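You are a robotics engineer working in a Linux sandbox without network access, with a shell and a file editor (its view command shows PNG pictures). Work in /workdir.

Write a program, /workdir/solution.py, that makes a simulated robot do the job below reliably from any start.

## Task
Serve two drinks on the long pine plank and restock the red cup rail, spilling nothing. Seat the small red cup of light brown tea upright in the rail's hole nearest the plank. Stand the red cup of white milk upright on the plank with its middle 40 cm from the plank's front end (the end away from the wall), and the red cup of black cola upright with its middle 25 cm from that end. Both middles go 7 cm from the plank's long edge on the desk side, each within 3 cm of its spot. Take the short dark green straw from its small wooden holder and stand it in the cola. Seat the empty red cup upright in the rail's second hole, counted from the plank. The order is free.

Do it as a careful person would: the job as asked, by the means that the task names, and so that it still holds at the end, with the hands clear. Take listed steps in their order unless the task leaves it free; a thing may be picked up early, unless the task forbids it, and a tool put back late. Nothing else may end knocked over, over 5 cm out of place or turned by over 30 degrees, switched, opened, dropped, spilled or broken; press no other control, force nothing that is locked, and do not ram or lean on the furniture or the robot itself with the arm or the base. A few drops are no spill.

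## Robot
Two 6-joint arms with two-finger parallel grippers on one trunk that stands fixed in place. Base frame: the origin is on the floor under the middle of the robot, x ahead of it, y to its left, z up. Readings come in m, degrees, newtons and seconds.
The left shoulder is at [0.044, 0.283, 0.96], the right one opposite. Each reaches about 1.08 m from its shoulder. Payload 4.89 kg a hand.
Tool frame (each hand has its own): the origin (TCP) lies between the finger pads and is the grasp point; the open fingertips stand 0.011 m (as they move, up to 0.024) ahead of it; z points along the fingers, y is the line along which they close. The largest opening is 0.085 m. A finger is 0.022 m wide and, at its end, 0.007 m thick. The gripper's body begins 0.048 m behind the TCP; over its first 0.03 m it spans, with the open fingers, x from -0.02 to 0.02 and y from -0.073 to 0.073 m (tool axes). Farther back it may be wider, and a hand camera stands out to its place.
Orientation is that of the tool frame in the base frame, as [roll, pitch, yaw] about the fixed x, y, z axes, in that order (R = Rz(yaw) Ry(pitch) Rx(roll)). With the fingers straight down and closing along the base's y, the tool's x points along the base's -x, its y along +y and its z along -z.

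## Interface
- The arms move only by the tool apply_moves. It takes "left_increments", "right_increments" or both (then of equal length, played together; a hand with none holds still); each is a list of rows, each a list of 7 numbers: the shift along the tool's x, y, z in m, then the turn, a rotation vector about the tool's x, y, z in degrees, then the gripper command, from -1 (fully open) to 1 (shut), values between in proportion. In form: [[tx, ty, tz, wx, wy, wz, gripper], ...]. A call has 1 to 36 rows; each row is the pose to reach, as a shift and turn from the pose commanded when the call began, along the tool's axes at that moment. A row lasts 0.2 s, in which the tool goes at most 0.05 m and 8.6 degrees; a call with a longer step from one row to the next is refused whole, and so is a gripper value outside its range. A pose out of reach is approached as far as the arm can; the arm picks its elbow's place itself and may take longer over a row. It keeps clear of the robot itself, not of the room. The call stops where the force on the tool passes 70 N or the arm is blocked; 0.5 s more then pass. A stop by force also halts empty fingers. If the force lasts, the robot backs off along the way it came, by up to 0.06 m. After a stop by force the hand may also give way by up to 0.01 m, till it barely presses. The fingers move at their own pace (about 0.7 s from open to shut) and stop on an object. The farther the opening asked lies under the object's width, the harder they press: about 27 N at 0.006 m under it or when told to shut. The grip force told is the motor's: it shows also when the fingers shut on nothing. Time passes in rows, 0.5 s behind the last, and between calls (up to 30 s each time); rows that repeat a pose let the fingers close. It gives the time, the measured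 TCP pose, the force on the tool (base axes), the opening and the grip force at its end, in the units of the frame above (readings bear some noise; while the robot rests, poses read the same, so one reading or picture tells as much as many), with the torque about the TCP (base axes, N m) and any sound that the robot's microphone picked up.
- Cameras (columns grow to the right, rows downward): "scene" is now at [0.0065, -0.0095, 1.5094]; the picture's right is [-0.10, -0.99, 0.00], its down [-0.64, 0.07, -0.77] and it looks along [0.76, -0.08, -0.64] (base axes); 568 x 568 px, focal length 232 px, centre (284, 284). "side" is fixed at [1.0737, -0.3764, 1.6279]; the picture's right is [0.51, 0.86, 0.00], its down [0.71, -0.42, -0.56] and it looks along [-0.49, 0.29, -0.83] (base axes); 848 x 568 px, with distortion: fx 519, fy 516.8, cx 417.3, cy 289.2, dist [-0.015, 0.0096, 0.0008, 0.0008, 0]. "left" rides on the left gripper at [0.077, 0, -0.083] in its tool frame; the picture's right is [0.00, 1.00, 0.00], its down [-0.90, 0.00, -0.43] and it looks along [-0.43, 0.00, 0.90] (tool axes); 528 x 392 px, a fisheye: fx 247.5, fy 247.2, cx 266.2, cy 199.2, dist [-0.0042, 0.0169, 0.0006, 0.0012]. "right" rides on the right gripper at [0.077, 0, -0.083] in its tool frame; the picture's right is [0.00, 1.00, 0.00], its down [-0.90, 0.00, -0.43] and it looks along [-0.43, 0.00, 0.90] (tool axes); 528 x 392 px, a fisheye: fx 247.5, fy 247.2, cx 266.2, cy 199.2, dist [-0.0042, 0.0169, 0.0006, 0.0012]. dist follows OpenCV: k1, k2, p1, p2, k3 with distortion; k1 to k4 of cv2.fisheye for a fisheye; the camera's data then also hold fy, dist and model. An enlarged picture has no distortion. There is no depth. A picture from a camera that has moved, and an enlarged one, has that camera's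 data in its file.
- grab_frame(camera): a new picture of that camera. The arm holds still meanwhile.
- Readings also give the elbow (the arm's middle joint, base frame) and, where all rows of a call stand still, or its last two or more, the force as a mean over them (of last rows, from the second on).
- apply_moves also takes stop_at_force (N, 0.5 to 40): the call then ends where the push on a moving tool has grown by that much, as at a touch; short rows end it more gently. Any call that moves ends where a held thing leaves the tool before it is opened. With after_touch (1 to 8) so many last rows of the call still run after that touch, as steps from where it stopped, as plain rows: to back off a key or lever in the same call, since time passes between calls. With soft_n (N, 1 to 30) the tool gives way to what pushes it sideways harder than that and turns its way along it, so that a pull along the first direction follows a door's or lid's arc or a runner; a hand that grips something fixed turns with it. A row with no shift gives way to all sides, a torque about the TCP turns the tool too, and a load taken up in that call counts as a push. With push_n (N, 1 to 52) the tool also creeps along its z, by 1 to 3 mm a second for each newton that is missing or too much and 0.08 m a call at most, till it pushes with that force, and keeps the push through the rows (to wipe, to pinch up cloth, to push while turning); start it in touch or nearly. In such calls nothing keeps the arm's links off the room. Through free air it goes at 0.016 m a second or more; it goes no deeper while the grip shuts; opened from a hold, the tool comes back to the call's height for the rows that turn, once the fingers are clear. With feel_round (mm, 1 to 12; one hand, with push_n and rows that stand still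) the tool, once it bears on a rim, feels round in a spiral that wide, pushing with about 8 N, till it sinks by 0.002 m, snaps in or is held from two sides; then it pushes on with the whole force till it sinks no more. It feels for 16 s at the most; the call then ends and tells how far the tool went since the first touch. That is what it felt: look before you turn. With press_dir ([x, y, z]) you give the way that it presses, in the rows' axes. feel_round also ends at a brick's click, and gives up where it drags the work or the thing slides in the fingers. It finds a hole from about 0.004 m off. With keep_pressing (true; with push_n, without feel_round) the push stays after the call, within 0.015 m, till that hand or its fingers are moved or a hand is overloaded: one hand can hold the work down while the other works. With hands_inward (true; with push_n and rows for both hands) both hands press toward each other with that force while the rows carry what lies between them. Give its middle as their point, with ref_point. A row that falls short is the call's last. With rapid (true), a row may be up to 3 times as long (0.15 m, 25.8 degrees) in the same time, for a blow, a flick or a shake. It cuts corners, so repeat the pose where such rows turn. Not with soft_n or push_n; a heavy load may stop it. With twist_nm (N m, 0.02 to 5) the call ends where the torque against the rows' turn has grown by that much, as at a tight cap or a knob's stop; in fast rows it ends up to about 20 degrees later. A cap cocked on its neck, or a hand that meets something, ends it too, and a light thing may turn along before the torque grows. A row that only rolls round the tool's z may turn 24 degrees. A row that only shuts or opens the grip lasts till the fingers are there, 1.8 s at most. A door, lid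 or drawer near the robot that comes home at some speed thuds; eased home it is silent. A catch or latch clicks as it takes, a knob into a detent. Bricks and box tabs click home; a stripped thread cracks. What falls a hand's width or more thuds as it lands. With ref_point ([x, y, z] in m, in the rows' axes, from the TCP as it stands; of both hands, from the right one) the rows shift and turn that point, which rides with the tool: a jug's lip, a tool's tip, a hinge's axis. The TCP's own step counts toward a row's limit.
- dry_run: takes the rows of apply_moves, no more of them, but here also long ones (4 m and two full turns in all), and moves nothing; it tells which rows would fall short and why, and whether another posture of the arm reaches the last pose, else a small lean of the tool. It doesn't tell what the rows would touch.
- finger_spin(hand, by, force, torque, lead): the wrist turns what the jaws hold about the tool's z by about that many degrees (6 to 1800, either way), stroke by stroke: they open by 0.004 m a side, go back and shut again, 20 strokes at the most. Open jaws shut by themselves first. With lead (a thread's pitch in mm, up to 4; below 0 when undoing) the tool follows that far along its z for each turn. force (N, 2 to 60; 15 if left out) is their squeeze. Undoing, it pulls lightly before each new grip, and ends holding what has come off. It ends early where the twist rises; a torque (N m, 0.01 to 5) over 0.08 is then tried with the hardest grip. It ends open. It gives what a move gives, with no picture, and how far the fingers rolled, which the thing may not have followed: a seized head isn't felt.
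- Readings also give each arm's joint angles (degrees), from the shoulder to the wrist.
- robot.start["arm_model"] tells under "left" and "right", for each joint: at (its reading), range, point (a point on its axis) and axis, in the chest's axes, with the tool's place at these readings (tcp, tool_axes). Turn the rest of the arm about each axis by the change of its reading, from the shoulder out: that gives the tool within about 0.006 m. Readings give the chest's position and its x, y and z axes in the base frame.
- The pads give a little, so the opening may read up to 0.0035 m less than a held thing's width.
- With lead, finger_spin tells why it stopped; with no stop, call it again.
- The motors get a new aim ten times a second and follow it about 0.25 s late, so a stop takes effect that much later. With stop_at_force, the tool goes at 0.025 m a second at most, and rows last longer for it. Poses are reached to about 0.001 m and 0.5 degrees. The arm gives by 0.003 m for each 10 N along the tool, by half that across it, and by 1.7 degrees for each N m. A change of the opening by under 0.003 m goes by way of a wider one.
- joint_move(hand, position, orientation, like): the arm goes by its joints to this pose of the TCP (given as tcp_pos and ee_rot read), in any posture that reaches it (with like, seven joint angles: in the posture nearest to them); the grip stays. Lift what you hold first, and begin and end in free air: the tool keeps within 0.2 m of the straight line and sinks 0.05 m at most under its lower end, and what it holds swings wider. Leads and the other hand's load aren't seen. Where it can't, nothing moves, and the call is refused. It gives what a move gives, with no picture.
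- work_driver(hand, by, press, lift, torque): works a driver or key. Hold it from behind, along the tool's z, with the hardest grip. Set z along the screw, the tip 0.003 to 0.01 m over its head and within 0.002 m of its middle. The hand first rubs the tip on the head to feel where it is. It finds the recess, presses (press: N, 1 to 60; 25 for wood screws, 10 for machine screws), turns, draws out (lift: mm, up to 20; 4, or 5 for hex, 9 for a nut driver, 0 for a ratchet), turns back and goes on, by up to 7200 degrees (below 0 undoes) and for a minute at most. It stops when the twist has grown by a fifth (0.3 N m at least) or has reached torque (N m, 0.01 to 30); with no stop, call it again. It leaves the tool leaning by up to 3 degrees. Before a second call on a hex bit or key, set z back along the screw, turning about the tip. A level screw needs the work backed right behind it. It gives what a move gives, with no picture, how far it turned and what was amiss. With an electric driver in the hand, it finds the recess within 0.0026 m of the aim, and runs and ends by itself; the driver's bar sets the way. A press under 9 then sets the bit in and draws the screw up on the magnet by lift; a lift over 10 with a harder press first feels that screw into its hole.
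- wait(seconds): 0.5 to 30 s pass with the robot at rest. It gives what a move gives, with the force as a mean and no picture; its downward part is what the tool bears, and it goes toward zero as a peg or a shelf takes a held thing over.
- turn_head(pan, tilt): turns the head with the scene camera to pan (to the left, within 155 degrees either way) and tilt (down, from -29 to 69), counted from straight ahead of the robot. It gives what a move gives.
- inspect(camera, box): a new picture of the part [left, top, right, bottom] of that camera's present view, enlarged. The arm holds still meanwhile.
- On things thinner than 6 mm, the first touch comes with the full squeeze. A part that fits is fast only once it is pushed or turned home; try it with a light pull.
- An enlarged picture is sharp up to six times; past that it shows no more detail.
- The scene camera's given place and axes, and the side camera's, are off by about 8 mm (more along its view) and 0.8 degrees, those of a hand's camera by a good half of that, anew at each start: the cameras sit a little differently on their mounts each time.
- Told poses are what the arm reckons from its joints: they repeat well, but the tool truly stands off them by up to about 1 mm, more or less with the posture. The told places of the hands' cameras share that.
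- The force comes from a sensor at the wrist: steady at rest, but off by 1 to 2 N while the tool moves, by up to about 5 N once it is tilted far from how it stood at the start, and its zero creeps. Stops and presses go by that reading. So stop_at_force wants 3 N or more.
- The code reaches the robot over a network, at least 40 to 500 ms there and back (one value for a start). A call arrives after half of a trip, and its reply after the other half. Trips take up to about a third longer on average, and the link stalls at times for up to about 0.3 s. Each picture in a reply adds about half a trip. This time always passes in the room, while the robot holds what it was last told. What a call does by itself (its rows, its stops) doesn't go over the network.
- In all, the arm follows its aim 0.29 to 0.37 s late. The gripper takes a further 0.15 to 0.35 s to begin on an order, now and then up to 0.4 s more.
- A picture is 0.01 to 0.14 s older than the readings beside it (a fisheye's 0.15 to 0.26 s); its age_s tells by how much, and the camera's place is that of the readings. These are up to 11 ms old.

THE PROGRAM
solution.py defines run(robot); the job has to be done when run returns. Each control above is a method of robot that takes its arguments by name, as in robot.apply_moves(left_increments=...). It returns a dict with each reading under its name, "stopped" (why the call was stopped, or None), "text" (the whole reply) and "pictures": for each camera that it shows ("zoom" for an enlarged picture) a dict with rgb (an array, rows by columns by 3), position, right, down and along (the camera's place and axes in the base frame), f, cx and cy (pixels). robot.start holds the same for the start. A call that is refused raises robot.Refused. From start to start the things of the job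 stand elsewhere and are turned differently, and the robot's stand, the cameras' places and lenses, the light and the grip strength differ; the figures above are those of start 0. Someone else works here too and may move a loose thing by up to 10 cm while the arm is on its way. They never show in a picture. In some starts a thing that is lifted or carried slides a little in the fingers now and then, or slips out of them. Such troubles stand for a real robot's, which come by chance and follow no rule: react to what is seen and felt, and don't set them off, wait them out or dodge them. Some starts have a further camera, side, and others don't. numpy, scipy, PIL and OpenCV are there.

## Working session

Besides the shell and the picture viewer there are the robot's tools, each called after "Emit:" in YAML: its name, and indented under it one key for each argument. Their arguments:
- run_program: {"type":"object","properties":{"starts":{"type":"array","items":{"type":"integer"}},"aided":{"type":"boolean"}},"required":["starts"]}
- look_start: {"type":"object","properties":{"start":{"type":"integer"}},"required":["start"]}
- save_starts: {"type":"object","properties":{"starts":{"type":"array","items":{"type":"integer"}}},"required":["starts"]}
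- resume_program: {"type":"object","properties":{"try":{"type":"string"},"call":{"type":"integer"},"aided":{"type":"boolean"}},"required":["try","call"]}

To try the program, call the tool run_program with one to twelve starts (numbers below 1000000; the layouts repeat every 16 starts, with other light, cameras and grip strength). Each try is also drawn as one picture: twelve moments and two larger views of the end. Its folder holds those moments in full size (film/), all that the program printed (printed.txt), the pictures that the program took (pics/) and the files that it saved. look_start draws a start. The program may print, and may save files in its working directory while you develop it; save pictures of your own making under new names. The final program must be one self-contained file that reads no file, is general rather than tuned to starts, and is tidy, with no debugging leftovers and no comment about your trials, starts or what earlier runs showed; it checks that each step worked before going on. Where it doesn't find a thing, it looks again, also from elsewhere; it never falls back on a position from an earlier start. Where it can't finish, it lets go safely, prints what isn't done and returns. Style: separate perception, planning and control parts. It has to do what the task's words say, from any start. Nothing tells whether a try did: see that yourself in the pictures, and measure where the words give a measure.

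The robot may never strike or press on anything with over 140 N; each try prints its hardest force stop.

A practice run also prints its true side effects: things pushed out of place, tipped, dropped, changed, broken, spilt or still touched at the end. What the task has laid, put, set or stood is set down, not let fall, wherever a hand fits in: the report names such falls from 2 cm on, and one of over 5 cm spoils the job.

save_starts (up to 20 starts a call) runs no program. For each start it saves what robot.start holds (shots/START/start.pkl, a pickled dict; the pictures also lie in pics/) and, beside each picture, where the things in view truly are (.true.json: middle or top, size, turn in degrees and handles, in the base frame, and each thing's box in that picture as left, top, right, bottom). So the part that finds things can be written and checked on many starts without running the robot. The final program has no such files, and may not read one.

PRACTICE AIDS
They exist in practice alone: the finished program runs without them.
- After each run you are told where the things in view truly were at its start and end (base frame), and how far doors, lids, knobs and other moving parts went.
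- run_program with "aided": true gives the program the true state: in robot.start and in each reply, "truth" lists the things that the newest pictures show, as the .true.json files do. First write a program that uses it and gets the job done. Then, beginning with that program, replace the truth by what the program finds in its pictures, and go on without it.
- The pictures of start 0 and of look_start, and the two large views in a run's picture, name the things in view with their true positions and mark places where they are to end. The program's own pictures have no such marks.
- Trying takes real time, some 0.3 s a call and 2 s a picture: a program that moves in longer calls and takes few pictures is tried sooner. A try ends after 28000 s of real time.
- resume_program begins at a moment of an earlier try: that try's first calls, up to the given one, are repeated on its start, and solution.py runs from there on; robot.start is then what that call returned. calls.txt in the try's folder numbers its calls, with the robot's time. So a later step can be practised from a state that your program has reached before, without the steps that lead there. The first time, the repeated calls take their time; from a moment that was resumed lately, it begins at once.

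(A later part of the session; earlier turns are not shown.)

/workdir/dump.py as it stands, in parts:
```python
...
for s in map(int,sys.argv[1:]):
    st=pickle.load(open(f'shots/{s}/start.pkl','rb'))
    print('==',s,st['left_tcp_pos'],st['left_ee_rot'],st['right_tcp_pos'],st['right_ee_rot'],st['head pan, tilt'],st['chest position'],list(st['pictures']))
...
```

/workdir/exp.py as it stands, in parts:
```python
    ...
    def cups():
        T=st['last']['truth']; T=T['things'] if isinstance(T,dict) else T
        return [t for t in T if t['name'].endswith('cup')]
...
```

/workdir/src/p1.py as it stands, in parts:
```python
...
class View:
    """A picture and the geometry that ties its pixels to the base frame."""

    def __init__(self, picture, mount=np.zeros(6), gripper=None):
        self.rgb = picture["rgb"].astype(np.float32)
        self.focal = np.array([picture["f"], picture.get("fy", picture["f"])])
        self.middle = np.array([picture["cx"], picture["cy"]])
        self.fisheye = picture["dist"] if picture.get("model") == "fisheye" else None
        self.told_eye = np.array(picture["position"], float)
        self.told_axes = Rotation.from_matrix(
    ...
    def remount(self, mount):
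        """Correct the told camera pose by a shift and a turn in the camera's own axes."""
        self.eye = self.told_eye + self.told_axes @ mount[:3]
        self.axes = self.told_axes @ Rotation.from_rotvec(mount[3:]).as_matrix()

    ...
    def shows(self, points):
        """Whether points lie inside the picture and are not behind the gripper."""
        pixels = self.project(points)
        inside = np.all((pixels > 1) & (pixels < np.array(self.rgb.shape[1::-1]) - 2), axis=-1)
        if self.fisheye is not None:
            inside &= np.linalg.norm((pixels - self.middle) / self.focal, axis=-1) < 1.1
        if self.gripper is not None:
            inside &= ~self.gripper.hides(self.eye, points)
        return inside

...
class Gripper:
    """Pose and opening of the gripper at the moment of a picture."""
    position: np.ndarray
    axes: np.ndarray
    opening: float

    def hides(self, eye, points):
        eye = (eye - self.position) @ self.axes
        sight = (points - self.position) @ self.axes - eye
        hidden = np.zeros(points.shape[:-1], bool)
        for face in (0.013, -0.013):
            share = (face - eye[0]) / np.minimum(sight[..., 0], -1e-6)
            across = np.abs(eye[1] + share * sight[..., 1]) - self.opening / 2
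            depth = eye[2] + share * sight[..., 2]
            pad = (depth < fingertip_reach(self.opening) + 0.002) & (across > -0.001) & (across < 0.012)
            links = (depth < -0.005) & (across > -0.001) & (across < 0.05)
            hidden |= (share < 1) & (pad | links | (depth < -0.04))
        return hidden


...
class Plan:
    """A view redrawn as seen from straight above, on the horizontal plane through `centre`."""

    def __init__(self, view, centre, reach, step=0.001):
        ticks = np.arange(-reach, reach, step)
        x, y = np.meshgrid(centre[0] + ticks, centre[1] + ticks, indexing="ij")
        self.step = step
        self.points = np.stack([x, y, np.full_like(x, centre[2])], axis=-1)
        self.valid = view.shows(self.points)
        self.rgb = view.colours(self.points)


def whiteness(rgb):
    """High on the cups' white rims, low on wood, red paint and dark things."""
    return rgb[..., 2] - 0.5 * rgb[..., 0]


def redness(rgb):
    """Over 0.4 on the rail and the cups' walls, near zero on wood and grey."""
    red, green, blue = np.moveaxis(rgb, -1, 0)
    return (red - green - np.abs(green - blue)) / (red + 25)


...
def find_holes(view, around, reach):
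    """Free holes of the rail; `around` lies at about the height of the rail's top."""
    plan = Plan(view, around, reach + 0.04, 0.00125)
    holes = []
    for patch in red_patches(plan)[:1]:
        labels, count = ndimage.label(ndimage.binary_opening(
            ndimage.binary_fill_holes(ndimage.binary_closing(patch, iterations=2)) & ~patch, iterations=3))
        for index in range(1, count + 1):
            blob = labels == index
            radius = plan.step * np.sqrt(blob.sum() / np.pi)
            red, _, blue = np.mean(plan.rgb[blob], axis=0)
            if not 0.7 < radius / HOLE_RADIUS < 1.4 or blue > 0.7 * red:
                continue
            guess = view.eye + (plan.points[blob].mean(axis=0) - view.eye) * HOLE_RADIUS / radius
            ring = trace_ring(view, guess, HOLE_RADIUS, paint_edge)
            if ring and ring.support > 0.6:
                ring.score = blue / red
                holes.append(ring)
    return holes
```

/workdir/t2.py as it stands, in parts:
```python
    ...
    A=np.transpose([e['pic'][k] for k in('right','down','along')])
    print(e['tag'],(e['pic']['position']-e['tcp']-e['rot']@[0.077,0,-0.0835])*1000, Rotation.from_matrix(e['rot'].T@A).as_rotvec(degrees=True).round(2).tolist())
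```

View /workdir/v/a.png

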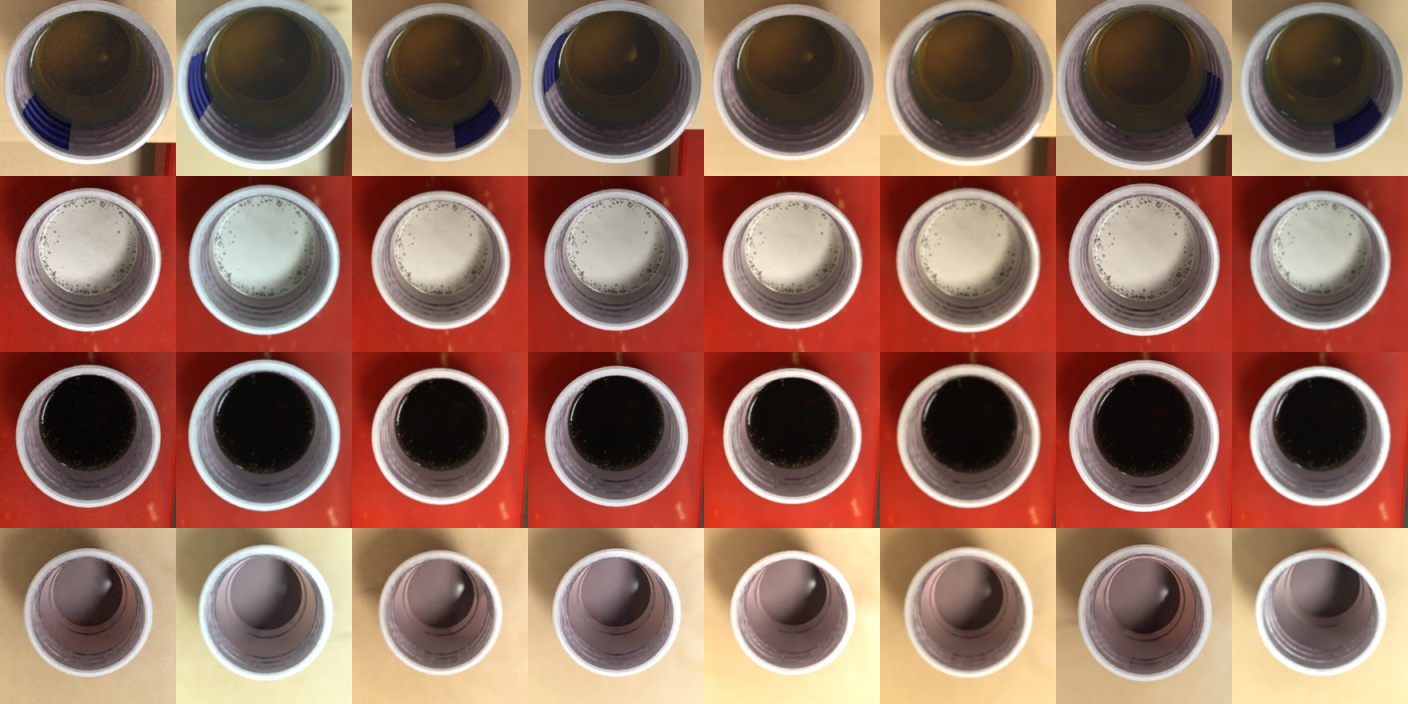

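```bash
cd /workdir && cat > src/a_head.py <<'E'
"""Serve milk and cola on the plank, stand the straw in the cola and restock the cup rail.

The right arm does the work and its hand camera does the measuring. Lengths are in metres,
angles in degrees, and points in the robot's base frame.
"""
from dataclasses import dataclass, replace
from itertools import product

import cv2
import numpy as np
from scipy import ndimage
from scipy.optimize import least_squares
from scipy.spatial.transform import Rotation

UP = np.array([0.0, 0.0, 1.0])

# The order: how far along the plank each drink goes, and which hole takes the other cups.
FROM_FRONT_END = {"milk": 0.40, "cola": 0.25}
FROM_DESK_EDGE = 0.07
HOLE_NUMBER = {"tea": 0, "empty": 1}

# Sizes of the things. A cup's place is the middle of the bright crest of its rim.
RIM_RADIUS = 0.0245
CREST_RADIUS = 0.0232
CREST_HEIGHT = 0.046
HOLE_RADIUS = 0.0202
HOLE_DEPTH = 0.013
RAIL_HEIGHT = 0.038
STRAW_LENGTH = 0.070
STRAW_WIDTH = 0.006
USUAL_DESK_HEIGHT = 0.75


def unit(vector):
    return vector / np.maximum(np.linalg.norm(vector, axis=-1, keepdims=True), 1e-12)


def at_height(point, z):
    return np.array([point[0], point[1], z])


def flat_distance(a, b):
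    return float(np.hypot(a[0] - b[0], a[1] - b[1]))


def heading_of(vector):
    return float(np.degrees(np.arctan2(vector[1], vector[0])))


def toward(heading):
    """Horizontal unit vectors at the given headings."""
    angle = np.radians(heading)
    return np.stack([np.cos(angle), np.sin(angle), np.zeros_like(angle)], axis=-1)


def fingertip_reach(opening):
    """How far the fingertips stand ahead of the TCP at this opening."""
    return 0.0245 - 0.0135 * (opening / 0.085) ** 2.5


E
cat > src/b_perception.py <<'E'
# --------------------------------------------------------------------------------------------
# Perception: from pictures to places
# --------------------------------------------------------------------------------------------

SPOKES = toward(np.arange(0.0, 360.0, 5.0))


@dataclass
class Gripper:
    """Pose and opening of the gripper at the moment of a picture."""
    position: np.ndarray
    axes: np.ndarray
    opening: float

    def hides(self, eye, points):
        eye = (eye - self.position) @ self.axes
        sight = (points - self.position) @ self.axes - eye
        hidden = np.zeros(points.shape[:-1], bool)
        for face in (0.013, -0.013):
            share = (face - eye[0]) / np.minimum(sight[..., 0], -1e-6)
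            across = np.abs(eye[1] + share * sight[..., 1]) - self.opening / 2
            depth = eye[2] + share * sight[..., 2]
            pad = (depth < fingertip_reach(self.opening) + 0.002) & (across < 0.012)
            links = (depth < -0.005) & (across < 0.05)
            hidden |= (share < 1) & (((pad | links) & (across > -0.001)) | (depth < -0.04))
        return hidden


class View:
    """A picture and the geometry that ties its pixels to the base frame."""

    def __init__(self, picture, gripper=None):
        self.rgb = picture["rgb"].astype(np.float32)
        self.focal = np.array([picture["f"], picture.get("fy", picture["f"])])
        self.middle = np.array([picture["cx"], picture["cy"]])
        self.fisheye = picture["dist"] if picture.get("model") == "fisheye" else None
        axes = np.transpose([picture["right"], picture["down"], picture["along"]])
        self.eye = self.told_eye = np.array(picture["position"], float)
        self.axes = self.told_axes = Rotation.from_matrix(axes).as_matrix()
        self.gripper = gripper

    def remount(self, mount):
        """Correct the told camera pose by a shift and a turn in the camera's own axes."""
        self.eye = self.told_eye + self.told_axes @ mount[:3]
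        self.axes = self.told_axes @ cv2.Rodrigues(mount[3:])[0]

    def project(self, points):
        local = (points - self.eye) @ self.axes
        if self.fisheye is None:
            return self.middle + self.focal * local[..., :2] / np.maximum(local[..., 2:], 1e-3)
        side = np.maximum(np.linalg.norm(local[..., :2], axis=-1, keepdims=True), 1e-9)
        angle = np.arctan2(side, local[..., 2:])
        bent = angle * np.polyval([*self.fisheye[::-1], 1.0], angle ** 2)
        return self.middle + self.focal * local[..., :2] * bent / side

    def colours(self, points):
        """Colours seen toward a two-dimensional grid of points."""
        return cv2.remap(self.rgb, self.project(points).astype(np.float32), None, cv2.INTER_LINEAR)

    def shows(self, points):
        """Whether points lie inside the picture and are not behind the gripper."""
        pixels = self.project(points)
        inside = np.all((pixels > 1) & (pixels < np.array(self.rgb.shape[1::-1]) - 2), axis=-1)
        if self.fisheye is not None:
            inside &= np.linalg.norm((pixels - self.middle) / self.focal, axis=-1) < 1.1
        if self.gripper is not None:
            inside &= ~self.gripper.hides(self.eye, points)
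        return inside

    def slide(self, points, z):
        """Where the lines of sight through the points reach height z."""
        sight = points - self.eye
        return self.eye + sight * (z - self.eye[2]) / sight[..., 2:]


class Plan:
    """A view redrawn as seen from straight above, on the horizontal plane through `centre`."""

    def __init__(self, view, centre, reach, step):
        ticks = np.arange(-reach, reach, step)
        x, y = np.meshgrid(centre[0] + ticks, centre[1] + ticks, indexing="ij")
        self.step = step
        self.points = np.stack([x, y, np.full_like(x, centre[2])], axis=-1)
        self.valid = view.shows(self.points)
        self.rgb = cv2.GaussianBlur(view.colours(self.points), (0, 0), 0.7)


def whiteness(rgb):
    """High on the cups' white rims, low on wood, red paint and dark things."""
    return rgb[..., 2] - 0.5 * rgb[..., 0]


def redness(rgb):
    """Over 0.4 on the rail and the cups' walls, near zero on wood and grey."""
    red, green, blue = np.moveaxis(rgb, -1, 0)
    return (red - green - np.abs(green - blue)) / (red + 25)


def is_dark_green(rgb):
    red, green, blue = np.moveaxis(rgb, -1, 0)
    return (green > 1.5 * blue + 3) & (red < 1.17 * green) & (green < 130)


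def regions(mask, least_area):
    """Masks of the connected regions of a mask, the largest first."""
    labels, _ = ndimage.label(mask)
    areas = np.bincount(labels.ravel())[1:]
    return [labels == index + 1 for index in np.argsort(-areas) if areas[index] >= least_area]


def red_regions(plan):
    red = ndimage.binary_opening((redness(plan.rgb) > 0.35) & plan.valid)
    return regions(red, 0.008 / plan.step ** 2)


@dataclass
class Board:
    """A level rectangular top: its middle, the heading of its length, and its size."""
    middle: np.ndarray
    heading: float
    length: float
    width: float

    def point(self, along, leftward=0.0):
        return self.middle + along * toward(self.heading) + leftward * toward(self.heading + 90)


def find_rail(view, around, reach):
    """The long red rail, heading to the robot's left; `around` lies at about its height."""
    plan = Plan(view, around, reach, reach / 200)
    for region in red_regions(plan):
        corners = cv2.boxPoints(cv2.minAreaRect(plan.points[region][:, :2].astype(np.float32)))
        short, long = sorted(np.diff(corners[:3], axis=0), key=np.linalg.norm)
        rail = Board(at_height(corners.mean(axis=0), around[2]), heading_of(long) % 180,
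                     float(np.linalg.norm(long)), float(np.linalg.norm(short)))
        if 0.27 < rail.length < 0.55 and 0.06 < rail.width < 0.2:
            return rail
    return None


class Ring:
    """A level circle found in one view; its distance follows from its apparent size."""

    def __init__(self, view, centre, support):
        self.view = view
        self.local = (centre - view.eye) @ view.axes
        self.support = support

    @property
    def centre(self):
        return self.view.eye + self.view.axes @ self.local


def rim_crest(rgb):
    return -40 * ndimage.gaussian_filter1d(whiteness(rgb), 9, axis=1, order=2, mode="nearest")


def paint_edge(rgb):
    return 225 * ndimage.gaussian_filter1d(redness(rgb), 9, axis=1, order=1, mode="nearest")


def trace_ring(view, guess, radius, response):
    """Fit a level circle of known radius to the peaks of `response` along its spokes."""
    design = np.column_stack([SPOKES[:, :2], np.ones(len(SPOKES))])
    offsets = np.arange(-0.007, 0.007, 0.0001)
    centre = guess
    for window in (0.0035, 0.002, 0.0015, 0.0015):
        strength = response(view.colours(centre + SPOKES[:, None] * (radius + offsets)[:, None]))
        peaks = strength == ndimage.maximum_filter1d(strength, 5, axis=1)
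        strength = np.where(peaks & (np.abs(offsets) <= window), strength, 0)
        found = offsets[strength.argmax(axis=1)]
        usable = view.shows(centre + SPOKES * radius) & (strength.max(axis=1) > 1)
        if usable.mean() < 0.35:
            return None
        misfit = found - np.median(found[usable])
        for scale in (0.003, 0.0015, 0.0008, 0.0005, 0.0005):
            weight = usable / (1 + (misfit / scale) ** 2)
            fit = np.linalg.lstsq(design * weight[:, None], found * weight, rcond=None)[0]
            misfit = found - design @ fit
        centre = view.eye + (centre + at_height(fit, 0) - view.eye) * radius / (radius + fit[2])
    return Ring(view, centre, float(np.mean(usable & (np.abs(misfit) < 0.0007))))


def find_rims(view, around, reach, spread):
    """Rims of upright cups within `reach` of a point and within `spread` of its height."""
    plan = Plan(view, around, reach + 0.04, 0.00125)
    patch = cv2.getStructuringElement(cv2.MORPH_ELLIPSE, (7, 7))
    crest = cv2.morphologyEx(whiteness(plan.rgb), cv2.MORPH_TOPHAT, patch)
    crest = crest / (cv2.dilate(crest, patch) + 8) * plan.valid
    drop = view.eye[2] - around[2]
    smallest, largest = CREST_RADIUS / plan.step * drop / np.maximum(
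        [drop + spread, drop - spread], 0.05)
    radii = np.arange(smallest - 0.5, largest + 1)
    ticks = np.arange(-int(largest) - 6, int(largest) + 7)
    distance = np.hypot(*np.meshgrid(ticks, ticks))
    scores = []
    for radius in radii:
        on, off = np.exp(-(distance - radius) ** 2), np.exp(-(distance - radius - 3) ** 2)
        scores.append(cv2.filter2D(crest, -1, on / on.sum() - off / off.sum()))
    best, size = np.max(scores, axis=0), radii[np.argmax(scores, axis=0)] * plan.step
    rims = []
    for spot in zip(*np.nonzero((best > 0.2) & (best == cv2.dilate(best, np.ones((31, 31)))))):
        guess = view.eye + (plan.points[spot] - view.eye) * CREST_RADIUS / size[spot]
        rim = trace_ring(view, guess, CREST_RADIUS, rim_crest)
        if rim and rim.support > 0.6 and flat_distance(rim.centre, around) < reach:
            rims.append(rim)
    return sorted(rims, key=lambda rim: flat_distance(rim.centre, around))


def find_held_rim(view, gripped):
    """Place of a cup's rim that was gripped at `gripped` and may have slid down since."""
    rims = [trace_ring(view, gripped - slid * UP, CREST_RADIUS, rim_crest)
            for slid in np.arange(-0.002, 0.024, 0.002)]
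    places = []
    for rim in filter(None, rims):
        sight = rim.centre - view.eye
        place = view.eye + sight * ((gripped - view.eye)[:2] @ sight[:2]) / (sight[:2] @ sight[:2])
        if rim.support > 0.35 and np.linalg.norm(place - rim.centre) < 0.007:
            places.append((rim.support, place))
    return max(places, key=lambda entry: entry[0])[1] if places else None


def find_holes(view, around, reach):
    """Free holes of the rail; `around` lies at about the height of the rail's top."""
    plan = Plan(view, around, max(reach, 0.06) + 0.04, 0.00125)
    holes = []
    for paint in red_regions(plan):
        gaps = ndimage.binary_fill_holes(ndimage.binary_closing(paint, iterations=2)) & ~paint
        for gap in regions(ndimage.binary_opening(gaps, iterations=3), 300):
            radius = plan.step * np.sqrt(gap.sum() / np.pi)
            red, _, blue = np.mean(plan.rgb[gap], axis=0)
            if 0.7 < radius / HOLE_RADIUS < 1.4 and blue < 0.7 * red:
                guess = view.eye + (plan.points[gap].mean(axis=0) - view.eye) * HOLE_RADIUS / radius
                hole = trace_ring(view, guess, HOLE_RADIUS, paint_edge)
                if hole and hole.support > 0.6 and flat_distance(hole.centre, around) < reach:
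                    holes.append(hole)
    return holes


def contents_of(rim):
    """What a cup holds, from a view nearly straight into it."""
    white = np.median(rim.view.colours((rim.centre + SPOKES * CREST_RADIUS)[None])[0], axis=0)
    surface = rim.centre - 0.024 * UP + SPOKES * np.linspace(0.005, 0.014, 8)[:, None, None]
    _, green, blue = (rim.view.colours(surface).reshape(-1, 3) / white).T
    if np.percentile(green, 25) < 0.09:
        return "cola"
    if np.percentile(green, 25) > 0.5:
        return "milk"
    return "tea" if np.median(blue / np.maximum(green, 0.01)) < 0.84 else "empty"


def cross_sights(eyes, points, trust=0.0):
    """The place nearest to the lines of sight; `trust` weighs the points' own distances."""
    sights = unit(np.subtract(points, eyes))
    weights = np.eye(3) - (1 - trust) * sights[:, :, None] * sights[:, None, :]
    aims = np.einsum("nij,nj->i", weights, points)
    return np.linalg.lstsq(weights.sum(axis=0), aims, rcond=None)[0]


def locate(rings):
    """The common centre of one circle seen in one or more views."""
    return cross_sights([ring.view.eye for ring in rings], [ring.centre for ring in rings], 0.01)


def group_rings(rings):
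    """Sort rings into groups that show the same circle from different views."""
    groups = []
    for ring in sorted(rings, key=lambda ring: -ring.support):
        for group in groups:
            if np.linalg.norm(ring.centre - np.mean([r.centre for r in group], axis=0)) < 0.035:
                if all(other.view is not ring.view for other in group):
                    group.append(ring)
                break
        else:
            groups.append([ring])
    return groups


def calibrate_mount(views, groups):
    """The hand camera's mounting error that makes all views agree, and the misfit in pixels."""
    def misfits(unknowns):
        for view in views:
            view.remount(unknowns[:6])
        seen = [250 * (unit((centre - ring.view.eye) @ ring.view.axes) - unit(ring.local))
                for centre, group in zip(unknowns[6:].reshape(-1, 3), groups) for ring in group]
        return np.concatenate([80 * unknowns[:3], 40 * unknowns[3:6], *seen])

    first = np.concatenate([np.zeros(6), *map(locate, groups)])
    rough = least_squares(misfits, first, loss="soft_l1", f_scale=1.0, x_scale=0.001)
    fine = least_squares(misfits, rough.x, loss="cauchy", f_scale=0.7, x_scale=0.001)
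    errors = np.linalg.norm(misfits(fine.x)[6:].reshape(-1, 3), axis=1)
    return fine.x[:6], float(np.median(errors))


def wood_edge(view, starts, way, wood):
    """Where scans from the start points first come onto wood as bright as `wood`."""
    points = starts[:, None] + np.arange(0, 0.09, 0.0005)[:, None] * way
    bright = ndimage.minimum_filter1d(view.colours(points)[..., 1], 21, axis=1, origin=-10)
    first = (bright > 0.65 * wood).argmax(axis=1)
    rows = np.arange(len(starts))
    clear = view.shows(points[rows, first]) & view.shows(points[rows, first - 6])
    return points[rows, first][clear & (first > 6)]


def find_plank(views, guess):
    """Fit the plank's front end, long edges and height; it heads away from its front end."""
    ahead, left = toward(guess.heading), toward(guess.heading + 90)
    front = guess.point(-guess.length / 2)
    outside = guess.width / 2 + 0.045
    scans = [(front - 0.05 * ahead + np.linspace(-0.04, 0.04, 12)[:, None] * left, ahead),
             (front - outside * left + np.linspace(0.03, 0.4, 38)[:, None] * ahead, left),
             (front + outside * left + np.linspace(0.02, 0.11, 14)[:, None] * ahead, -left)]
    edges = []
    for view in views:
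        patch = Plan(view, front + 0.05 * ahead, 0.025, 0.005)
        for edge, (starts, way) in enumerate(scans):
            if patch.valid.all() and (view.eye - starts[0]) @ way > 0.06:
                wood = np.median(patch.rgb[..., 1])
                edges.append((view, edge, wood_edge(view, starts, way, wood)))
    which = np.array([edge for _, edge, points in edges for _ in points], int)
    if len(set(which)) < 3:
        return None

    def misfits(unknowns):
        *offsets, turn, z = unknowns
        normals = toward(guess.heading + np.degrees(turn) + np.array([0, 90, 90]))
        return np.concatenate([(view.slide(points, z) - front) @ normals[edge] - offsets[edge]
                               for view, edge, points in edges])

    fit = [0, -guess.width / 2, guess.width / 2, 0, front[2]]
    for loss in ("soft_l1", "cauchy"):
        fit = least_squares(misfits, fit, loss=loss, f_scale=0.001, x_scale=0.001).x
    end, right_edge, left_edge, turn, z = fit
    agreeing = np.bincount(which[np.abs(misfits(fit)) < 0.002], minlength=3)
    if agreeing.min() < 8 or not 0.1 < left_edge - right_edge < 0.2:
        return None
    plank = Board(at_height(front, z), guess.heading + np.degrees(turn), guess.length,
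                  left_edge - right_edge)
    return replace(plank, middle=plank.point(end + plank.length / 2, (left_edge + right_edge) / 2))


@dataclass
class Bar:
    """A dark green streak in one view: two points on the lines of sight through its ends."""
    view: View
    ends: np.ndarray


def find_bar(view, around, reach):
    """The largest dark green streak of the straw's width near a point."""
    plan = Plan(view, around, reach, 0.0005)
    green = is_dark_green(cv2.GaussianBlur(plan.rgb, (0, 0), 1.0)) & plan.valid
    green = ndimage.binary_opening(ndimage.binary_closing(green, iterations=2), iterations=2)
    for region in regions(green, 120):
        points = plan.points[region]
        middle = points.mean(axis=0)
        way = np.linalg.eigh(np.cov(points.T))[1][:, -1]
        along = (points - middle) @ way
        length = np.ptp(along)
        width = len(points) * plan.step ** 2 / length
        if 0.45 < width / STRAW_WIDTH < 1.6 and 1.8 * width < length < 1.7 * STRAW_LENGTH:
            spans = np.array([along.min() + 0.35 * width, along.max() - 0.35 * width])
            return Bar(view, middle + spans[:, None] * way)
    return None


@dataclass
class Straw:
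    tip: np.ndarray
    foot: np.ndarray

    @property
    def way(self):
        return unit(self.tip - self.foot)

    @property
    def tilt(self):
        return float(np.degrees(np.arccos(np.clip(self.way[2], -1, 1))))


def locate_straw(bars):
    """The straw that two or more views agree on; its lower part may be hidden."""
    eyes = np.array([bar.view.eye for bar in bars])
    fits = []
    for orders in product((1, -1), repeat=len(bars) - 1):
        seen = np.array([bar.ends[::order] for bar, order in zip(bars, (1, *orders))])
        ends = [cross_sights(eyes, seen[:, end]) for end in (0, 1)]
        misses = [np.cross(ends[end] - eyes, unit(seen[:, end] - eyes)) for end in (0, 1)]
        fits.append((np.linalg.norm(misses, axis=-1).mean(), ends))
    miss, ends = min(fits, key=lambda fit: fit[0])
    lower, tip = sorted(ends, key=lambda end: end[2])
    if miss > 0.003 or not 0.3 < np.linalg.norm(tip - lower) / STRAW_LENGTH < 1.2:
        return None
    return Straw(tip, tip + STRAW_LENGTH * unit(lower - tip))


def find_held_foot(view, straw):
    """Place of the foot of a held straw that may have slid along its length."""
    sideways = np.linspace(-0.005, 0.005, 21)[:, None] * view.gripper.axes[:, 1]
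    line = straw.foot - np.arange(-0.025, 0.035, 0.0005)[:, None] * straw.way
    green = is_dark_green(cv2.GaussianBlur(view.colours(line[:, None] + sideways), (0, 0), 1.0))
    for region in regions(ndimage.binary_opening(green, iterations=2), 100):
        last = np.flatnonzero(region.any(axis=1))[-1]
        return line[last] + 0.002 * straw.way + sideways[region[last - 6]].mean(axis=0)
    return None


E
cat > build.sh <<'E'
cat src/a_head.py src/b_perception.py src/c_planning.py src/d_control.py > final.py 2>/dev/null
E
sh build.sh; cat > t6.py <<'E'
import pickle,glob,sys,time,numpy as np
from final import *
np.set_printoptions(precision=1,suppress=True,linewidth=200)
def things(e):
    T=e['truth']; return T['things'] if isinstance(T,dict) else T
def mm(v): return '('+' '.join(f'{x*1000:.1f}' for x in v)+')'
for d in sorted(glob.glob('runs/004*')):
    L=pickle.load(open(d+'/log.pkl','rb')); log={e['tag']:e for e in L}
    off=log['s0']['rot'].T@(log['s0']['pic']['position']-log['s0']['tcp']); mount=np.zeros(6)
    def V(tag):
        e=log[tag]; v=View(dict(e['pic'],position=e['tcp']+e['rot']@off),Gripper(e['tcp'],e['rot'],e['width'])); v.remount(mount); return v
    T=things(log['s0']); by=lambda n:np.array([t.get('centre',t.get('top')) for t in T if t['name'].startswith(n)][0])
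    h1=by('fourth'); t0=time.time()
    r0=find_rail(View(log['scene']['pic']),np.array([.7,0,.788]),.7)
    views=[V(t) for t in 's0 s1 s2 s3 s4 p0 p1'.split()]
    rims=group_rings([r for v in views for r in find_rims(v,r0.point(-.05,-.12)+.04*UP,.4,.06)])
    holes=group_rings([r for v in views for r in find_holes(v,r0.middle,.24)])
    mount,e=calibrate_mount(views,[g for g in rims+holes if len(g)>2])
    z=np.mean([locate(g)[2] for g in holes])
    r1=find_rail(views[0],at_height(r0.middle,z),.35)
    print(d,f'{time.time()-t0:.1f}s',[len(g) for g in rims],[len(g) for g in holes],f'{e:.2f}px z {z:.4f}','rail',*[f'{mm(r.middle-h1)} {r.heading:.1f} {r.length:.3f} {r.width:.3f}' for r in (r0,r1)])
    g=Board(r1.point(-r1.length/2-.07,-.24)+.02*UP,r1.heading-90,.6,.14)
    p=find_plank(views,g); p=find_plank(views,p); print('  plank',mm(g.middle-by('serving')),mm(p.middle-by('serving')),f'{p.heading:.2f} {p.width:.4f}',end=' ')
    s=by('short'); bars=[find_bar(V(f'strawz{k}'),s,.08) for k in range(3)]
    st=locate_straw(bars); print('straw',mm(st.tip-s-.035*UP),mm(st.foot-s+.035*UP),end=' ')
    for tag in ('straw_held','straw_over'):
        c=np.array([t['centre'] for t in things(log[tag]) if t['name'].startswith('short')][0])
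        f=find_held_foot(V(tag),Straw(c+.035*UP,c-.035*UP)); print(mm(f-c+.035*UP) if f is not None else None,end=' ')
    print([find_bar(V(t),s,.25) is not None for t in 's0 s1 s2 s3 s4 straw0'.split()])
    o='  '
    for n in 'tea milk cola empty'.split():
        def top(tag,dy=0):
            e=log[n+'_'+tag]; return np.array(min([t for t in things(e) if t['name'].endswith('cup')],key=lambda t:flat_distance(t['centre'],e['tcp']-[0,dy,0]))['centre'])+[0,0,.0225]
        r=find_rims(V(n+'_overz'),top('overz',.03),.03,.02); r2=find_rims(V(n+'_over'),top('overz',.03),.03,.02); o+=' | '+contents_of(r[0])+'/'+contents_of(r2[0])
        h=find_rims(V(n+'_hover'),top('hover'),.02,.01)
        o+=mm(locate(r[:1]+h[:1])-top('hover')) if h else 'nohover'
        for tag in ('down','held','low'):
            f=find_held_rim(V(n+'_'+tag),log[n+'_'+tag]['tcp']); o+=mm(f-top(tag)) if f is not None else ' None'
    print(o)
E
python3 t6.py
```

```text
runs/004_start1 3.4s [6, 7, 5, 7] [7, 4, 1] 0.18px z 0.7753 rail (-9.9 145.7 13.0) 89.4 0.386 0.115 (0.6 151.8 0.3) 90.0 0.401 0.091
  plank (7.6 -3.5 -12.7) (1.2 -0.5 -1.1) 0.03 0.1391 straw (-0.2 -0.2 2.4) (-0.6 -0.4 2.4) (0.5 -0.5 0.5) (-0.2 0.2 0.5) [True, True, True, True, True, True]
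   | tea/tea(-0.5 0.2 -0.3)(-0.4 -0.4 0.9)(-0.8 -0.3 0.4)(-0.4 -0.3 0.9) | milk/milk(-0.4 -0.5 -0.2)(-0.3 -0.1 -0.3)(0.4 -0.1 1.2)(-0.4 0.6 1.0) | cola/cola(-0.4 -0.0 0.3)(-0.3 -1.1 1.5)(-0.4 -1.1 0.9)(0.2 -0.8 1.8) | empty/empty(-0.3 0.1 -0.3)(0.1 -0.3 0.4)(0.3 -0.6 0.8)(-0.3 -0.6 0.3)
runs/004_start10 3.5s [7, 6, 7, 5] [5, 7] 0.19px z 0.7872 rail (-24.3 157.8 13.0) 89.4 0.383 0.111 (2.0 149.9 12.2) 90.0 0.387 0.087
  plank (9.0 1.5 -0.8) (0.1 0.3 -1.2) 0.09 0.1389 straw (-1.6 0.0 1.7) (-2.2 0.4 1.7) (-0.5 0.5 -1.0) (-0.7 0.7 0.5) [True, True, True, True, True, True]
   | tea/tea(-1.6 0.4 -1.6)(-1.4 0.3 -1.5)(-1.6 -0.1 -1.5)(-1.6 0.2 -1.9) | milk/milk(-1.7 -0.0 -1.5)(-1.5 -0.3 -1.8)(-1.8 0.4 -1.5)(-2.1 0.6 0.7) | cola/cola(-1.9 0.5 -1.4)(-1.5 0.6 -1.2)(-0.9 0.4 -1.5)(-2.3 0.5 -0.9) | empty/empty(-1.4 0.4 -1.7)(-1.6 0.1 -1.1)(-1.5 0.2 -1.4)(-1.6 0.9 -5.4)
runs/004_start12 3.3s [7, 7, 6, 5] [4, 7, 1] 0.11px z 0.7728 rail (-17.6 152.6 13.0) 89.4 0.386 0.111 (0.8 154.3 -2.2) 90.0 0.403 0.093
  plank (7.8 -1.9 -15.2) (0.8 1.3 -2.5) 0.15 0.1395 straw (-1.1 1.3 2.0) (-1.3 1.2 2.0) (-0.5 0.5 2.0) (-0.5 0.5 2.5) [False, False, True, True, False, True]
   | tea/tea(-1.0 1.4 -1.6)(-0.8 0.4 -0.2)(-1.0 0.4 -1.2)(-1.0 0.4 -1.3) | milk/milk(-1.2 1.1 -1.6)(-1.2 0.6 -0.9)(-0.9 1.1 -1.0)(-1.1 0.9 1.2) | cola/cola(-1.3 1.3 -1.0)(-1.5 -1.5 2.0)(-1.1 -1.7 1.8)(-1.1 -0.8 1.9) | empty/empty(-0.9 1.4 -1.8)(-0.7 0.1 0.5)(-1.1 -0.2 0.8)(-1.1 -0.1 -0.0)
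runs/004_start15 3.3s [7, 7, 5, 6] [7, 5, 1] 0.11px z 0.7763 rail (1.0 147.2 13.0) 88.1 0.385 0.111 (1.0 152.5 1.3) 90.0 0.399 0.091
  plank (8.0 -2.0 -11.7) (1.7 0.1 -1.9) 0.04 0.1391 straw (-0.0 0.5 1.6) (-0.3 0.4 1.6) (-0.2 0.2 0.0) (0.2 -0.2 -0.0) [True, True, True, True, True, True]
   | tea/tea(-0.3 0.8 -0.6)(-0.6 0.1 0.1)(-0.1 -0.2 -0.6)(-0.4 0.3 -0.3) | milk/milk(-0.5 0.4 -1.5)(-0.5 -0.2 -0.6)(0.0 0.9 -0.1)(-1.0 -0.1 0.6) | cola/cola(-0.4 1.1 -1.5)(-0.6 0.3 -0.2)(-0.7 0.3 -0.4)(-0.2 0.1 -0.2) | empty/empty(-0.2 0.6 -1.1)(-0.3 -0.1 -0.2)(-1.4 -0.1 -0.6)(-0.5 0.1 -0.2)
runs/004_start3 3.4s [7, 7, 5, 6] [7, 4, 1] 0.09px z 0.7755 rail (7.2 145.5 13.0) 90.0 0.378 0.108 (0.2 151.4 0.5) 89.7 0.401 0.093
  plank (5.6 -5.4 -12.5) (1.3 -1.0 -0.4) -0.00 0.1391 straw (-0.0 -0.2 2.4) (-0.3 -0.5 2.4) (0.4 -0.4 0.5) (0.4 -0.4 1.0) [False, False, True, True, False, True]
   | tea/tea(-0.5 -0.3 0.5)(-0.6 0.2 0.4)(0.3 0.2 0.7)(0.1 -0.0 0.8) | milk/milk(-0.3 -0.2 -0.3)(-0.3 0.1 -0.5)(-0.1 1.1 -1.0)(-0.6 0.6 1.6) | cola/cola(-0.3 0.0 0.3)(-0.0 -0.2 0.6)(-0.1 -0.5 0.7)(-1.4 -0.8 1.7) | empty/empty(-0.2 -0.1 -0.3)(-0.2 -0.3 -0.2)(-0.4 -0.3 -0.5)(-0.4 0.1 0.4)
runs/004_start5 3.3s [5, 7, 5, 7] [6, 3, 2] 0.17px z 0.7826 rail (-2.6 139.5 13.0) 87.3 0.382 0.112 (1.8 152.6 7.6) 90.0 0.394 0.089
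  plank (8.8 0.8 -5.4) (1.2 0.8 -1.6) 0.04 0.1398 straw (-0.4 1.1 2.9) (-0.3 1.3 2.9) (-1.2 1.2 3.5) (-0.5 0.5 1.0) [False, False, False, True, False, True]
   | tea/tea(-0.5 1.1 -0.8)(-0.5 0.3 0.6)(-0.1 0.3 0.0)(-0.1 0.2 0.3) | milk/milk(-0.5 0.7 -0.7)(-0.5 -0.4 1.1)(-1.1 -0.6 0.6)(-0.8 0.0 0.5) | cola/cola(-0.9 1.2 -0.2)(-0.8 -0.1 1.3)(-0.0 -0.5 -2.7)(-0.9 0.0 2.3) | empty/empty(-0.3 0.9 0.5)(-0.4 0.1 0.7)(-0.9 0.3 1.0)(-0.5 0.3 0.8)
runs/004_start7 3.5s [7, 7, 5, 6] [6, 7] 0.16px z 0.7887 rail (-17.7 163.9 13.0) 88.7 0.387 0.114 (3.3 149.0 13.7) 90.0 0.387 0.088
  plank (10.3 0.6 0.7) (0.9 0.6 -1.2) 0.11 0.1391 straw (-0.7 0.1 1.9) (-1.0 -0.0 1.9) (0.0 0.0 -0.0) (-0.2 0.2 -2.0) [False, False, True, True, True, True]
   | tea/tea(-0.8 0.7 -1.5)(-0.8 1.0 -1.3)(-0.2 0.9 -1.9)(-0.9 0.6 -2.1) | milk/milk(-0.9 0.1 -1.1)(-0.6 -0.0 -1.2)(-0.7 -0.1 -6.3)(0.3 0.3 -1.4) | cola/cola(-0.7 0.6 -0.9)(-0.8 0.7 -0.9)(-0.6 0.9 -1.3)(-0.8 0.4 -1.4) | empty/empty(-0.5 0.0 -0.1)(-0.3 0.3 -0.7)(-0.4 -0.0 -0.9)(-0.2 0.2 -1.0)
runs/004_start9 3.4s [7, 7, 5, 5] [7, 4, 1] 0.10px z 0.7862 rail (-9.2 140.9 13.0) 90.7 0.386 0.110 (2.2 149.6 11.2) 90.0 0.389 0.089
  plank (9.2 0.4 -1.8) (0.7 0.1 -1.5) 0.13 0.1397 straw (-0.1 0.1 1.6) (-0.6 0.1 1.6) (0.2 -0.2 -0.5) (0.2 -0.2 0.5) [True, True, True, True, True, True]
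   | tea/tea(-0.6 0.3 -1.1)(-0.4 -0.6 -0.4)(-0.3 -0.4 -0.2)(-0.1 -0.1 0.1) | milk/milk(-0.5 -0.0 -1.2)(-0.5 -0.2 -0.8)(-0.1 0.3 -0.5)(0.7 0.3 -3.5) | cola/cola(-0.7 0.3 -0.1)(-0.5 0.8 -1.2)(-0.5 0.5 -1.2)(-0.5 0.7 -1.0) | empty/empty(-0.4 1.0 -1.3)(-0.4 -0.1 -0.1)(0.7 -0.6 -0.3)(-0.1 -1.2 -0.1)
```

```bash
cd /workdir && python3 - <<'E'
import pickle
for s in range(16):
    st=pickle.load(open(f'shots/{s}/start.pkl','rb'))
    p=st['pictures']; r=p['right']; c=p['scene']
    if s%3==0: print(s,r.get('model'),r['rgb'].shape,round(r['f']),round(r['cx']),round(r['cy']),'|',c.get('model'),c.get('dist'),c['rgb'].shape,round(c['f']))
    assert r.get('model')=='fisheye'
import re
s=open('src/b_perception.py').read()
a=s.index('def find_held_rim'); b=s.index('def find_holes')
s=s[:a]+'''def find_held_rim(view, gripped):
    """Place of a cup that was gripped at `gripped` and may have slid down since."""
    sideways = np.arange(-0.002, 0.0021, 0.0005)
    places = gripped + np.array(list(product(sideways, sideways, np.arange(-0.024, 0.008, 0.0005))))
    inner, crest, outer = (
        np.log(view.colours(places[:, None] + SPOKES * (CREST_RADIUS + offset))[..., 2] + 10)
        for offset in (-0.0022, 0, 0.0022))
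    ridge = np.clip(crest - inner, -0.3, 0.3) + np.clip(crest - outer, -0.6, 0.6)
    scores = (ridge * view.shows(places[:, None] + SPOKES * CREST_RADIUS)).mean(axis=1)
    best = np.argmax(scores - 8000 * np.sum((places - gripped)[:, :2] ** 2, axis=1))
    view.score = scores[best]
    return places[best] if scores[best] > 0.2 else None


'''+s[b:]
s=s.replace('0.008 / plan.step','0.004 / plan.step').replace('along.min() + 0.35 * width, along.max() - 0.35 * width','along.min() + width / 2, along.max() - width / 2')
open('src/b_perception.py','w').write(s)
t=open('t6.py').read()
t=t.replace("f=find_held_rim(V(n+'_'+tag),log[n+'_'+tag]['tcp']); o+=mm(f-top(tag)) if f is not None else ' None'","v=V(n+'_'+tag); f=find_held_rim(v,log[n+'_'+tag]['tcp']); o+=(mm((f-top(tag))[1:]) if f is not None else ' None')+f'{v.score:.2f}'[1:]")
t=t.replace("('down','held','low')","('down','held','low','done')").replace("        o+=mm(locate","        q=mm(locate").replace("o+=' | '+contents_of(r[0])+'/'+contents_of(r2[0])","o+=' |'")
open('t6.py','w').write(t)
E
sh build.sh; python3 t6.py | grep '^   |'; ls runs/004_start1/pics | head -5; df -h /workdir | tail -1
```

```text
0 fisheye (392, 528, 3) 248 266 199 | None None (568, 568, 3) 232
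3 fisheye (392, 528, 3) 248 266 199 | None None (568, 568, 3) 257
6 fisheye (392, 528, 3) 248 266 199 | None None (568, 568, 3) 267
9 fisheye (392, 528, 3) 248 266 199 | None None (568, 568, 3) 292
12 fisheye (392, 528, 3) 248 266 199 | None None (568, 568, 3) 220
15 fisheye (392, 528, 3) 248 266 199 | None None (568, 568, 3) 271
   |(-1.9 2.2).53(-0.8 1.1).45(-0.3 1.0).62 None.10 |(-0.6 0.3).78(-0.6 0.2).45(2.6 -0.9).36 None.05 |(-1.6 1.6).85(-0.1 0.2).47(-0.8 2.4).43 None.06 |(-1.3 1.5).46(-1.1 1.6).33(-0.6 0.3).56 None.11
   |(-1.7 0.6).57(-1.1 -0.5).44(-0.3 -1.3).63 None.12 |(-1.3 -0.8).78(-0.6 0.0).45(1.6 -16.9).29 None.06 |(-0.4 -0.1).84(-0.1 -1.0).44(-0.5 -0.1).44 None.06 |(-0.9 0.1).43(-0.8 -0.1).41(0.4 -1.7).58 None.07
   |(-1.6 2.2).40(-0.6 0.5).47(-0.1 -0.5).67 None.10 |(0.6 -0.5).78(0.6 0.0).48(-0.1 1.1).31 None.05 |(0.0 0.2).84(-1.2 1.0).57(0.2 1.2).41 None.06 |(0.1 0.7).46(-0.2 1.3).39(-0.1 0.2).53 None.10
   |(-1.4 1.4).55(-1.2 1.0).43(-0.2 0.1).57 None.10 |(-0.2 -0.6).75(0.4 0.6).47(-1.1 0.2).33 None.05 |(-0.2 0.3).85(0.8 -1.2).51(-0.4 0.6).37 None.06 |(-0.6 0.3).44(-1.1 0.6).41(0.1 -0.1).60 None.10
   |(-1.8 2.0).42(0.2 0.9).41(-1.0 1.7).62 None.13 |(-0.9 0.5).74(-0.4 1.1).39(2.6 -6.9).30 None.05 |(-1.2 1.7).85(-0.5 0.6).54(-1.8 2.0).39 None.06 |(-2.3 2.5).40(-1.3 1.1).36(0.1 0.0).57 None.10
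   |(-1.7 2.6).51(-0.7 1.1).40(-0.3 1.0).59 None.12 |(-0.4 1.1).78(-1.1 1.5).43(-1.0 2.2).31 None.04 |(-0.1 1.3).87(-0.5 0.6).59(0.0 1.8).38 None.06 |(-0.4 1.3).44(-0.2 2.0).34(0.3 1.1).51 None.07
   |(-1.0 0.7).55(-0.6 0.0).44(0.6 -1.6).61 None.15 |(-0.5 -0.4).79(-1.1 0.1).44(-0.2 -0.5).29 None.05 |(0.2 0.0).87(0.4 -0.5).57(-0.1 -0.5).38 None.06 |(-0.2 0.0).44(-0.5 -0.2).35(0.2 -0.7).57 None.09
   |(-2.6 1.8).39(-0.9 0.3).44(-0.1 0.1).62 None.08 |(-0.2 -0.5).75(-0.2 0.6).48(-0.7 0.5).30 None.04 |(0.3 -0.5).84(0.0 -0.9).56(0.2 -0.8).37 None.06 |(-0.6 0.7).48(-0.6 0.3).40(-0.7 -0.5).53 None.09
000_left.json
000_left.png
000_right.json
000_right.png
000_scene.json
/dev/vda        252G  2.0G   80G   3% /
```

```bash
cd /workdir && cat > t7.py <<'E'
import pickle,glob,sys,time,os,numpy as np
from final import *
np.set_printoptions(precision=1,suppress=True,linewidth=200)
def things(e):
    T=e['truth']; return T['things'] if isinstance(T,dict) else T
if not os.path.exists('v/held.pkl'):
  D=[]
  for d in sorted(glob.glob('runs/004*')):
    L=pickle.load(open(d+'/log.pkl','rb')); log={e['tag']:e for e in L}
    off=log['s0']['rot'].T@(log['s0']['pic']['position']-log['s0']['tcp']); mount=np.zeros(6)
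    def V(tag):
        e=log[tag]; v=View(dict(e['pic'],position=e['tcp']+e['rot']@off),Gripper(e['tcp'],e['rot'],e['width'])); v.remount(mount); return v
    r0=find_rail(View(log['scene']['pic']),np.array([.7,0,.788]),.7)
    views=[V(t) for t in 's0 s1 s2 s3 s4 p0 p1'.split()]
    rims=group_rings([r for v in views for r in find_rims(v,r0.point(-.05,-.12)+.04*UP,.4,.06)])
    holes=group_rings([r for v in views for r in find_holes(v,r0.middle,.24)])
    mount,e=calibrate_mount(views,[g for g in rims+holes if len(g)>2])
    print([ (len(g),locate(g).round(3).tolist(),round(g[0].support,2)) for g in holes if len(g)<3])
    for n in 'tea milk cola empty'.split():
        for tag in ('down','held','low','done'):
            e=log[n+'_'+tag]; top=np.array(min([t for t in things(e) if t['name'].endswith('cup')],key=lambda t:flat_distance(t['centre'],e['tcp']))['centre'])+[0,0,.0225]
            D.append((n,tag,V(n+'_'+tag),top))
  pickle.dump(D,open('v/held.pkl','wb'))
D=pickle.load(open('v/held.pkl','rb'))
sideways = np.arange(-0.0015, 0.0016, 0.00075)
grid=np.array(list(product(sideways, sideways, np.arange(-0.024, 0.008, 0.0005))))
F={'logw':lambda c:np.log(np.maximum(whiteness(c),0)+15),'w':lambda c:whiteness(c)/50,'w7':lambda c:(c[...,2]-.7*c[...,0])/35}
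res={}
for n,tag,view,top in D:
    places=view.gripper.position+grid
    C=[view.colours(places[:, None] + SPOKES * (CREST_RADIUS + o)) for o in (-0.0022,0,0.0022)]
    sh=view.shows(places[:, None] + SPOKES * CREST_RADIUS)
    for k,f in F.items():
        i,c,o=map(f,C)
        for m,r in (('sum',np.clip(c-i,-.3,.3)+np.clip(c-o,-.6,.6)),('min',np.clip(c-np.maximum(i,o),-.1,.4)),('avg',np.clip(c-(i+o)/2,-.5,.5))):
            s=(r*sh).mean(1); b=np.argmax(s/s.max()-20000*(grid[:,:2]**2).sum(1))
            res.setdefault((k,m),[]).append([tag=='done',s[b],*(places[b]-top)*1000])
for k,v in res.items():
    v=np.array(v); a=v[v[:,0]==0]; print(k,f'min {a[:,1].min():.2f} nullmax {v[v[:,0]==1,1].max():.2f}',a[:,2:].mean(0),a[:,2:].std(0),a[:,2:].min(0),a[:,2:].max(0))
E
python3 t7.py
```

```text
[(1, [0.559, 0.218, 0.748], 0.69)]
[]
[(1, [0.508, 0.221, 0.743], 0.76)]
[(1, [0.46, 0.217, 0.753], 0.69)]
[(1, [0.46, 0.217, 0.749], 0.71)]
[(2, [0.514, 0.151, 0.789], 0.78)]
[]
[(1, [0.463, 0.249, 0.789], 0.78)]
('logw', 'sum') min 0.38 nullmax 0.13 [-0.8  0.1 -0.2] [0.5 0.6 0.9] [-2.  -1.3 -2.7] [0.4 1.4 1.7]
('logw', 'min') min 0.08 nullmax 0.04 [-0.4  0.4 -0.5] [0.7 0.7 0.9] [-2.4 -1.3 -2.3] [1.3 2.4 2.1]
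('logw', 'avg') min 0.27 nullmax 0.10 [-0.8  0.5 -0.8] [0.7 0.8 1.1] [-2.7 -1.1 -3.7] [0.9 2.4 1.2]
('w', 'sum') min 0.38 nullmax 0.14 [-0.7  0.2 -0.3] [0.6 0.6 0.9] [-2.7 -0.8 -3.2] [0.4 2.1 1.5]
('w', 'min') min 0.10 nullmax 0.03 [-0.5  0.5 -0.6] [0.7 0.8 1. ] [-2.6 -1.3 -2.9] [1.4 2.4 2.1]
('w', 'avg') min 0.25 nullmax 0.10 [-0.7  0.4 -0.7] [0.8 0.8 1. ] [-2.7 -1.5 -4.2] [1.  2.4 1.7]
('w7', 'sum') min 0.43 nullmax 0.14 [-0.8  0.7 -1. ] [0.6 0.6 0.9] [-2.7 -0.4 -3.2] [0.6 2.6 0.7]
('w7', 'min') min 0.07 nullmax 0.03 [-0.5  0.9 -1.2] [0.8 0.7 0.9] [-2.7 -0.9 -3.3] [1.5 2.6 1.5]
('w7', 'avg') min 0.27 nullmax 0.12 [-0.7  0.7 -1.2] [0.7 0.8 1. ] [-2.7 -1.5 -4.2] [1.  2.4 1.1]
```

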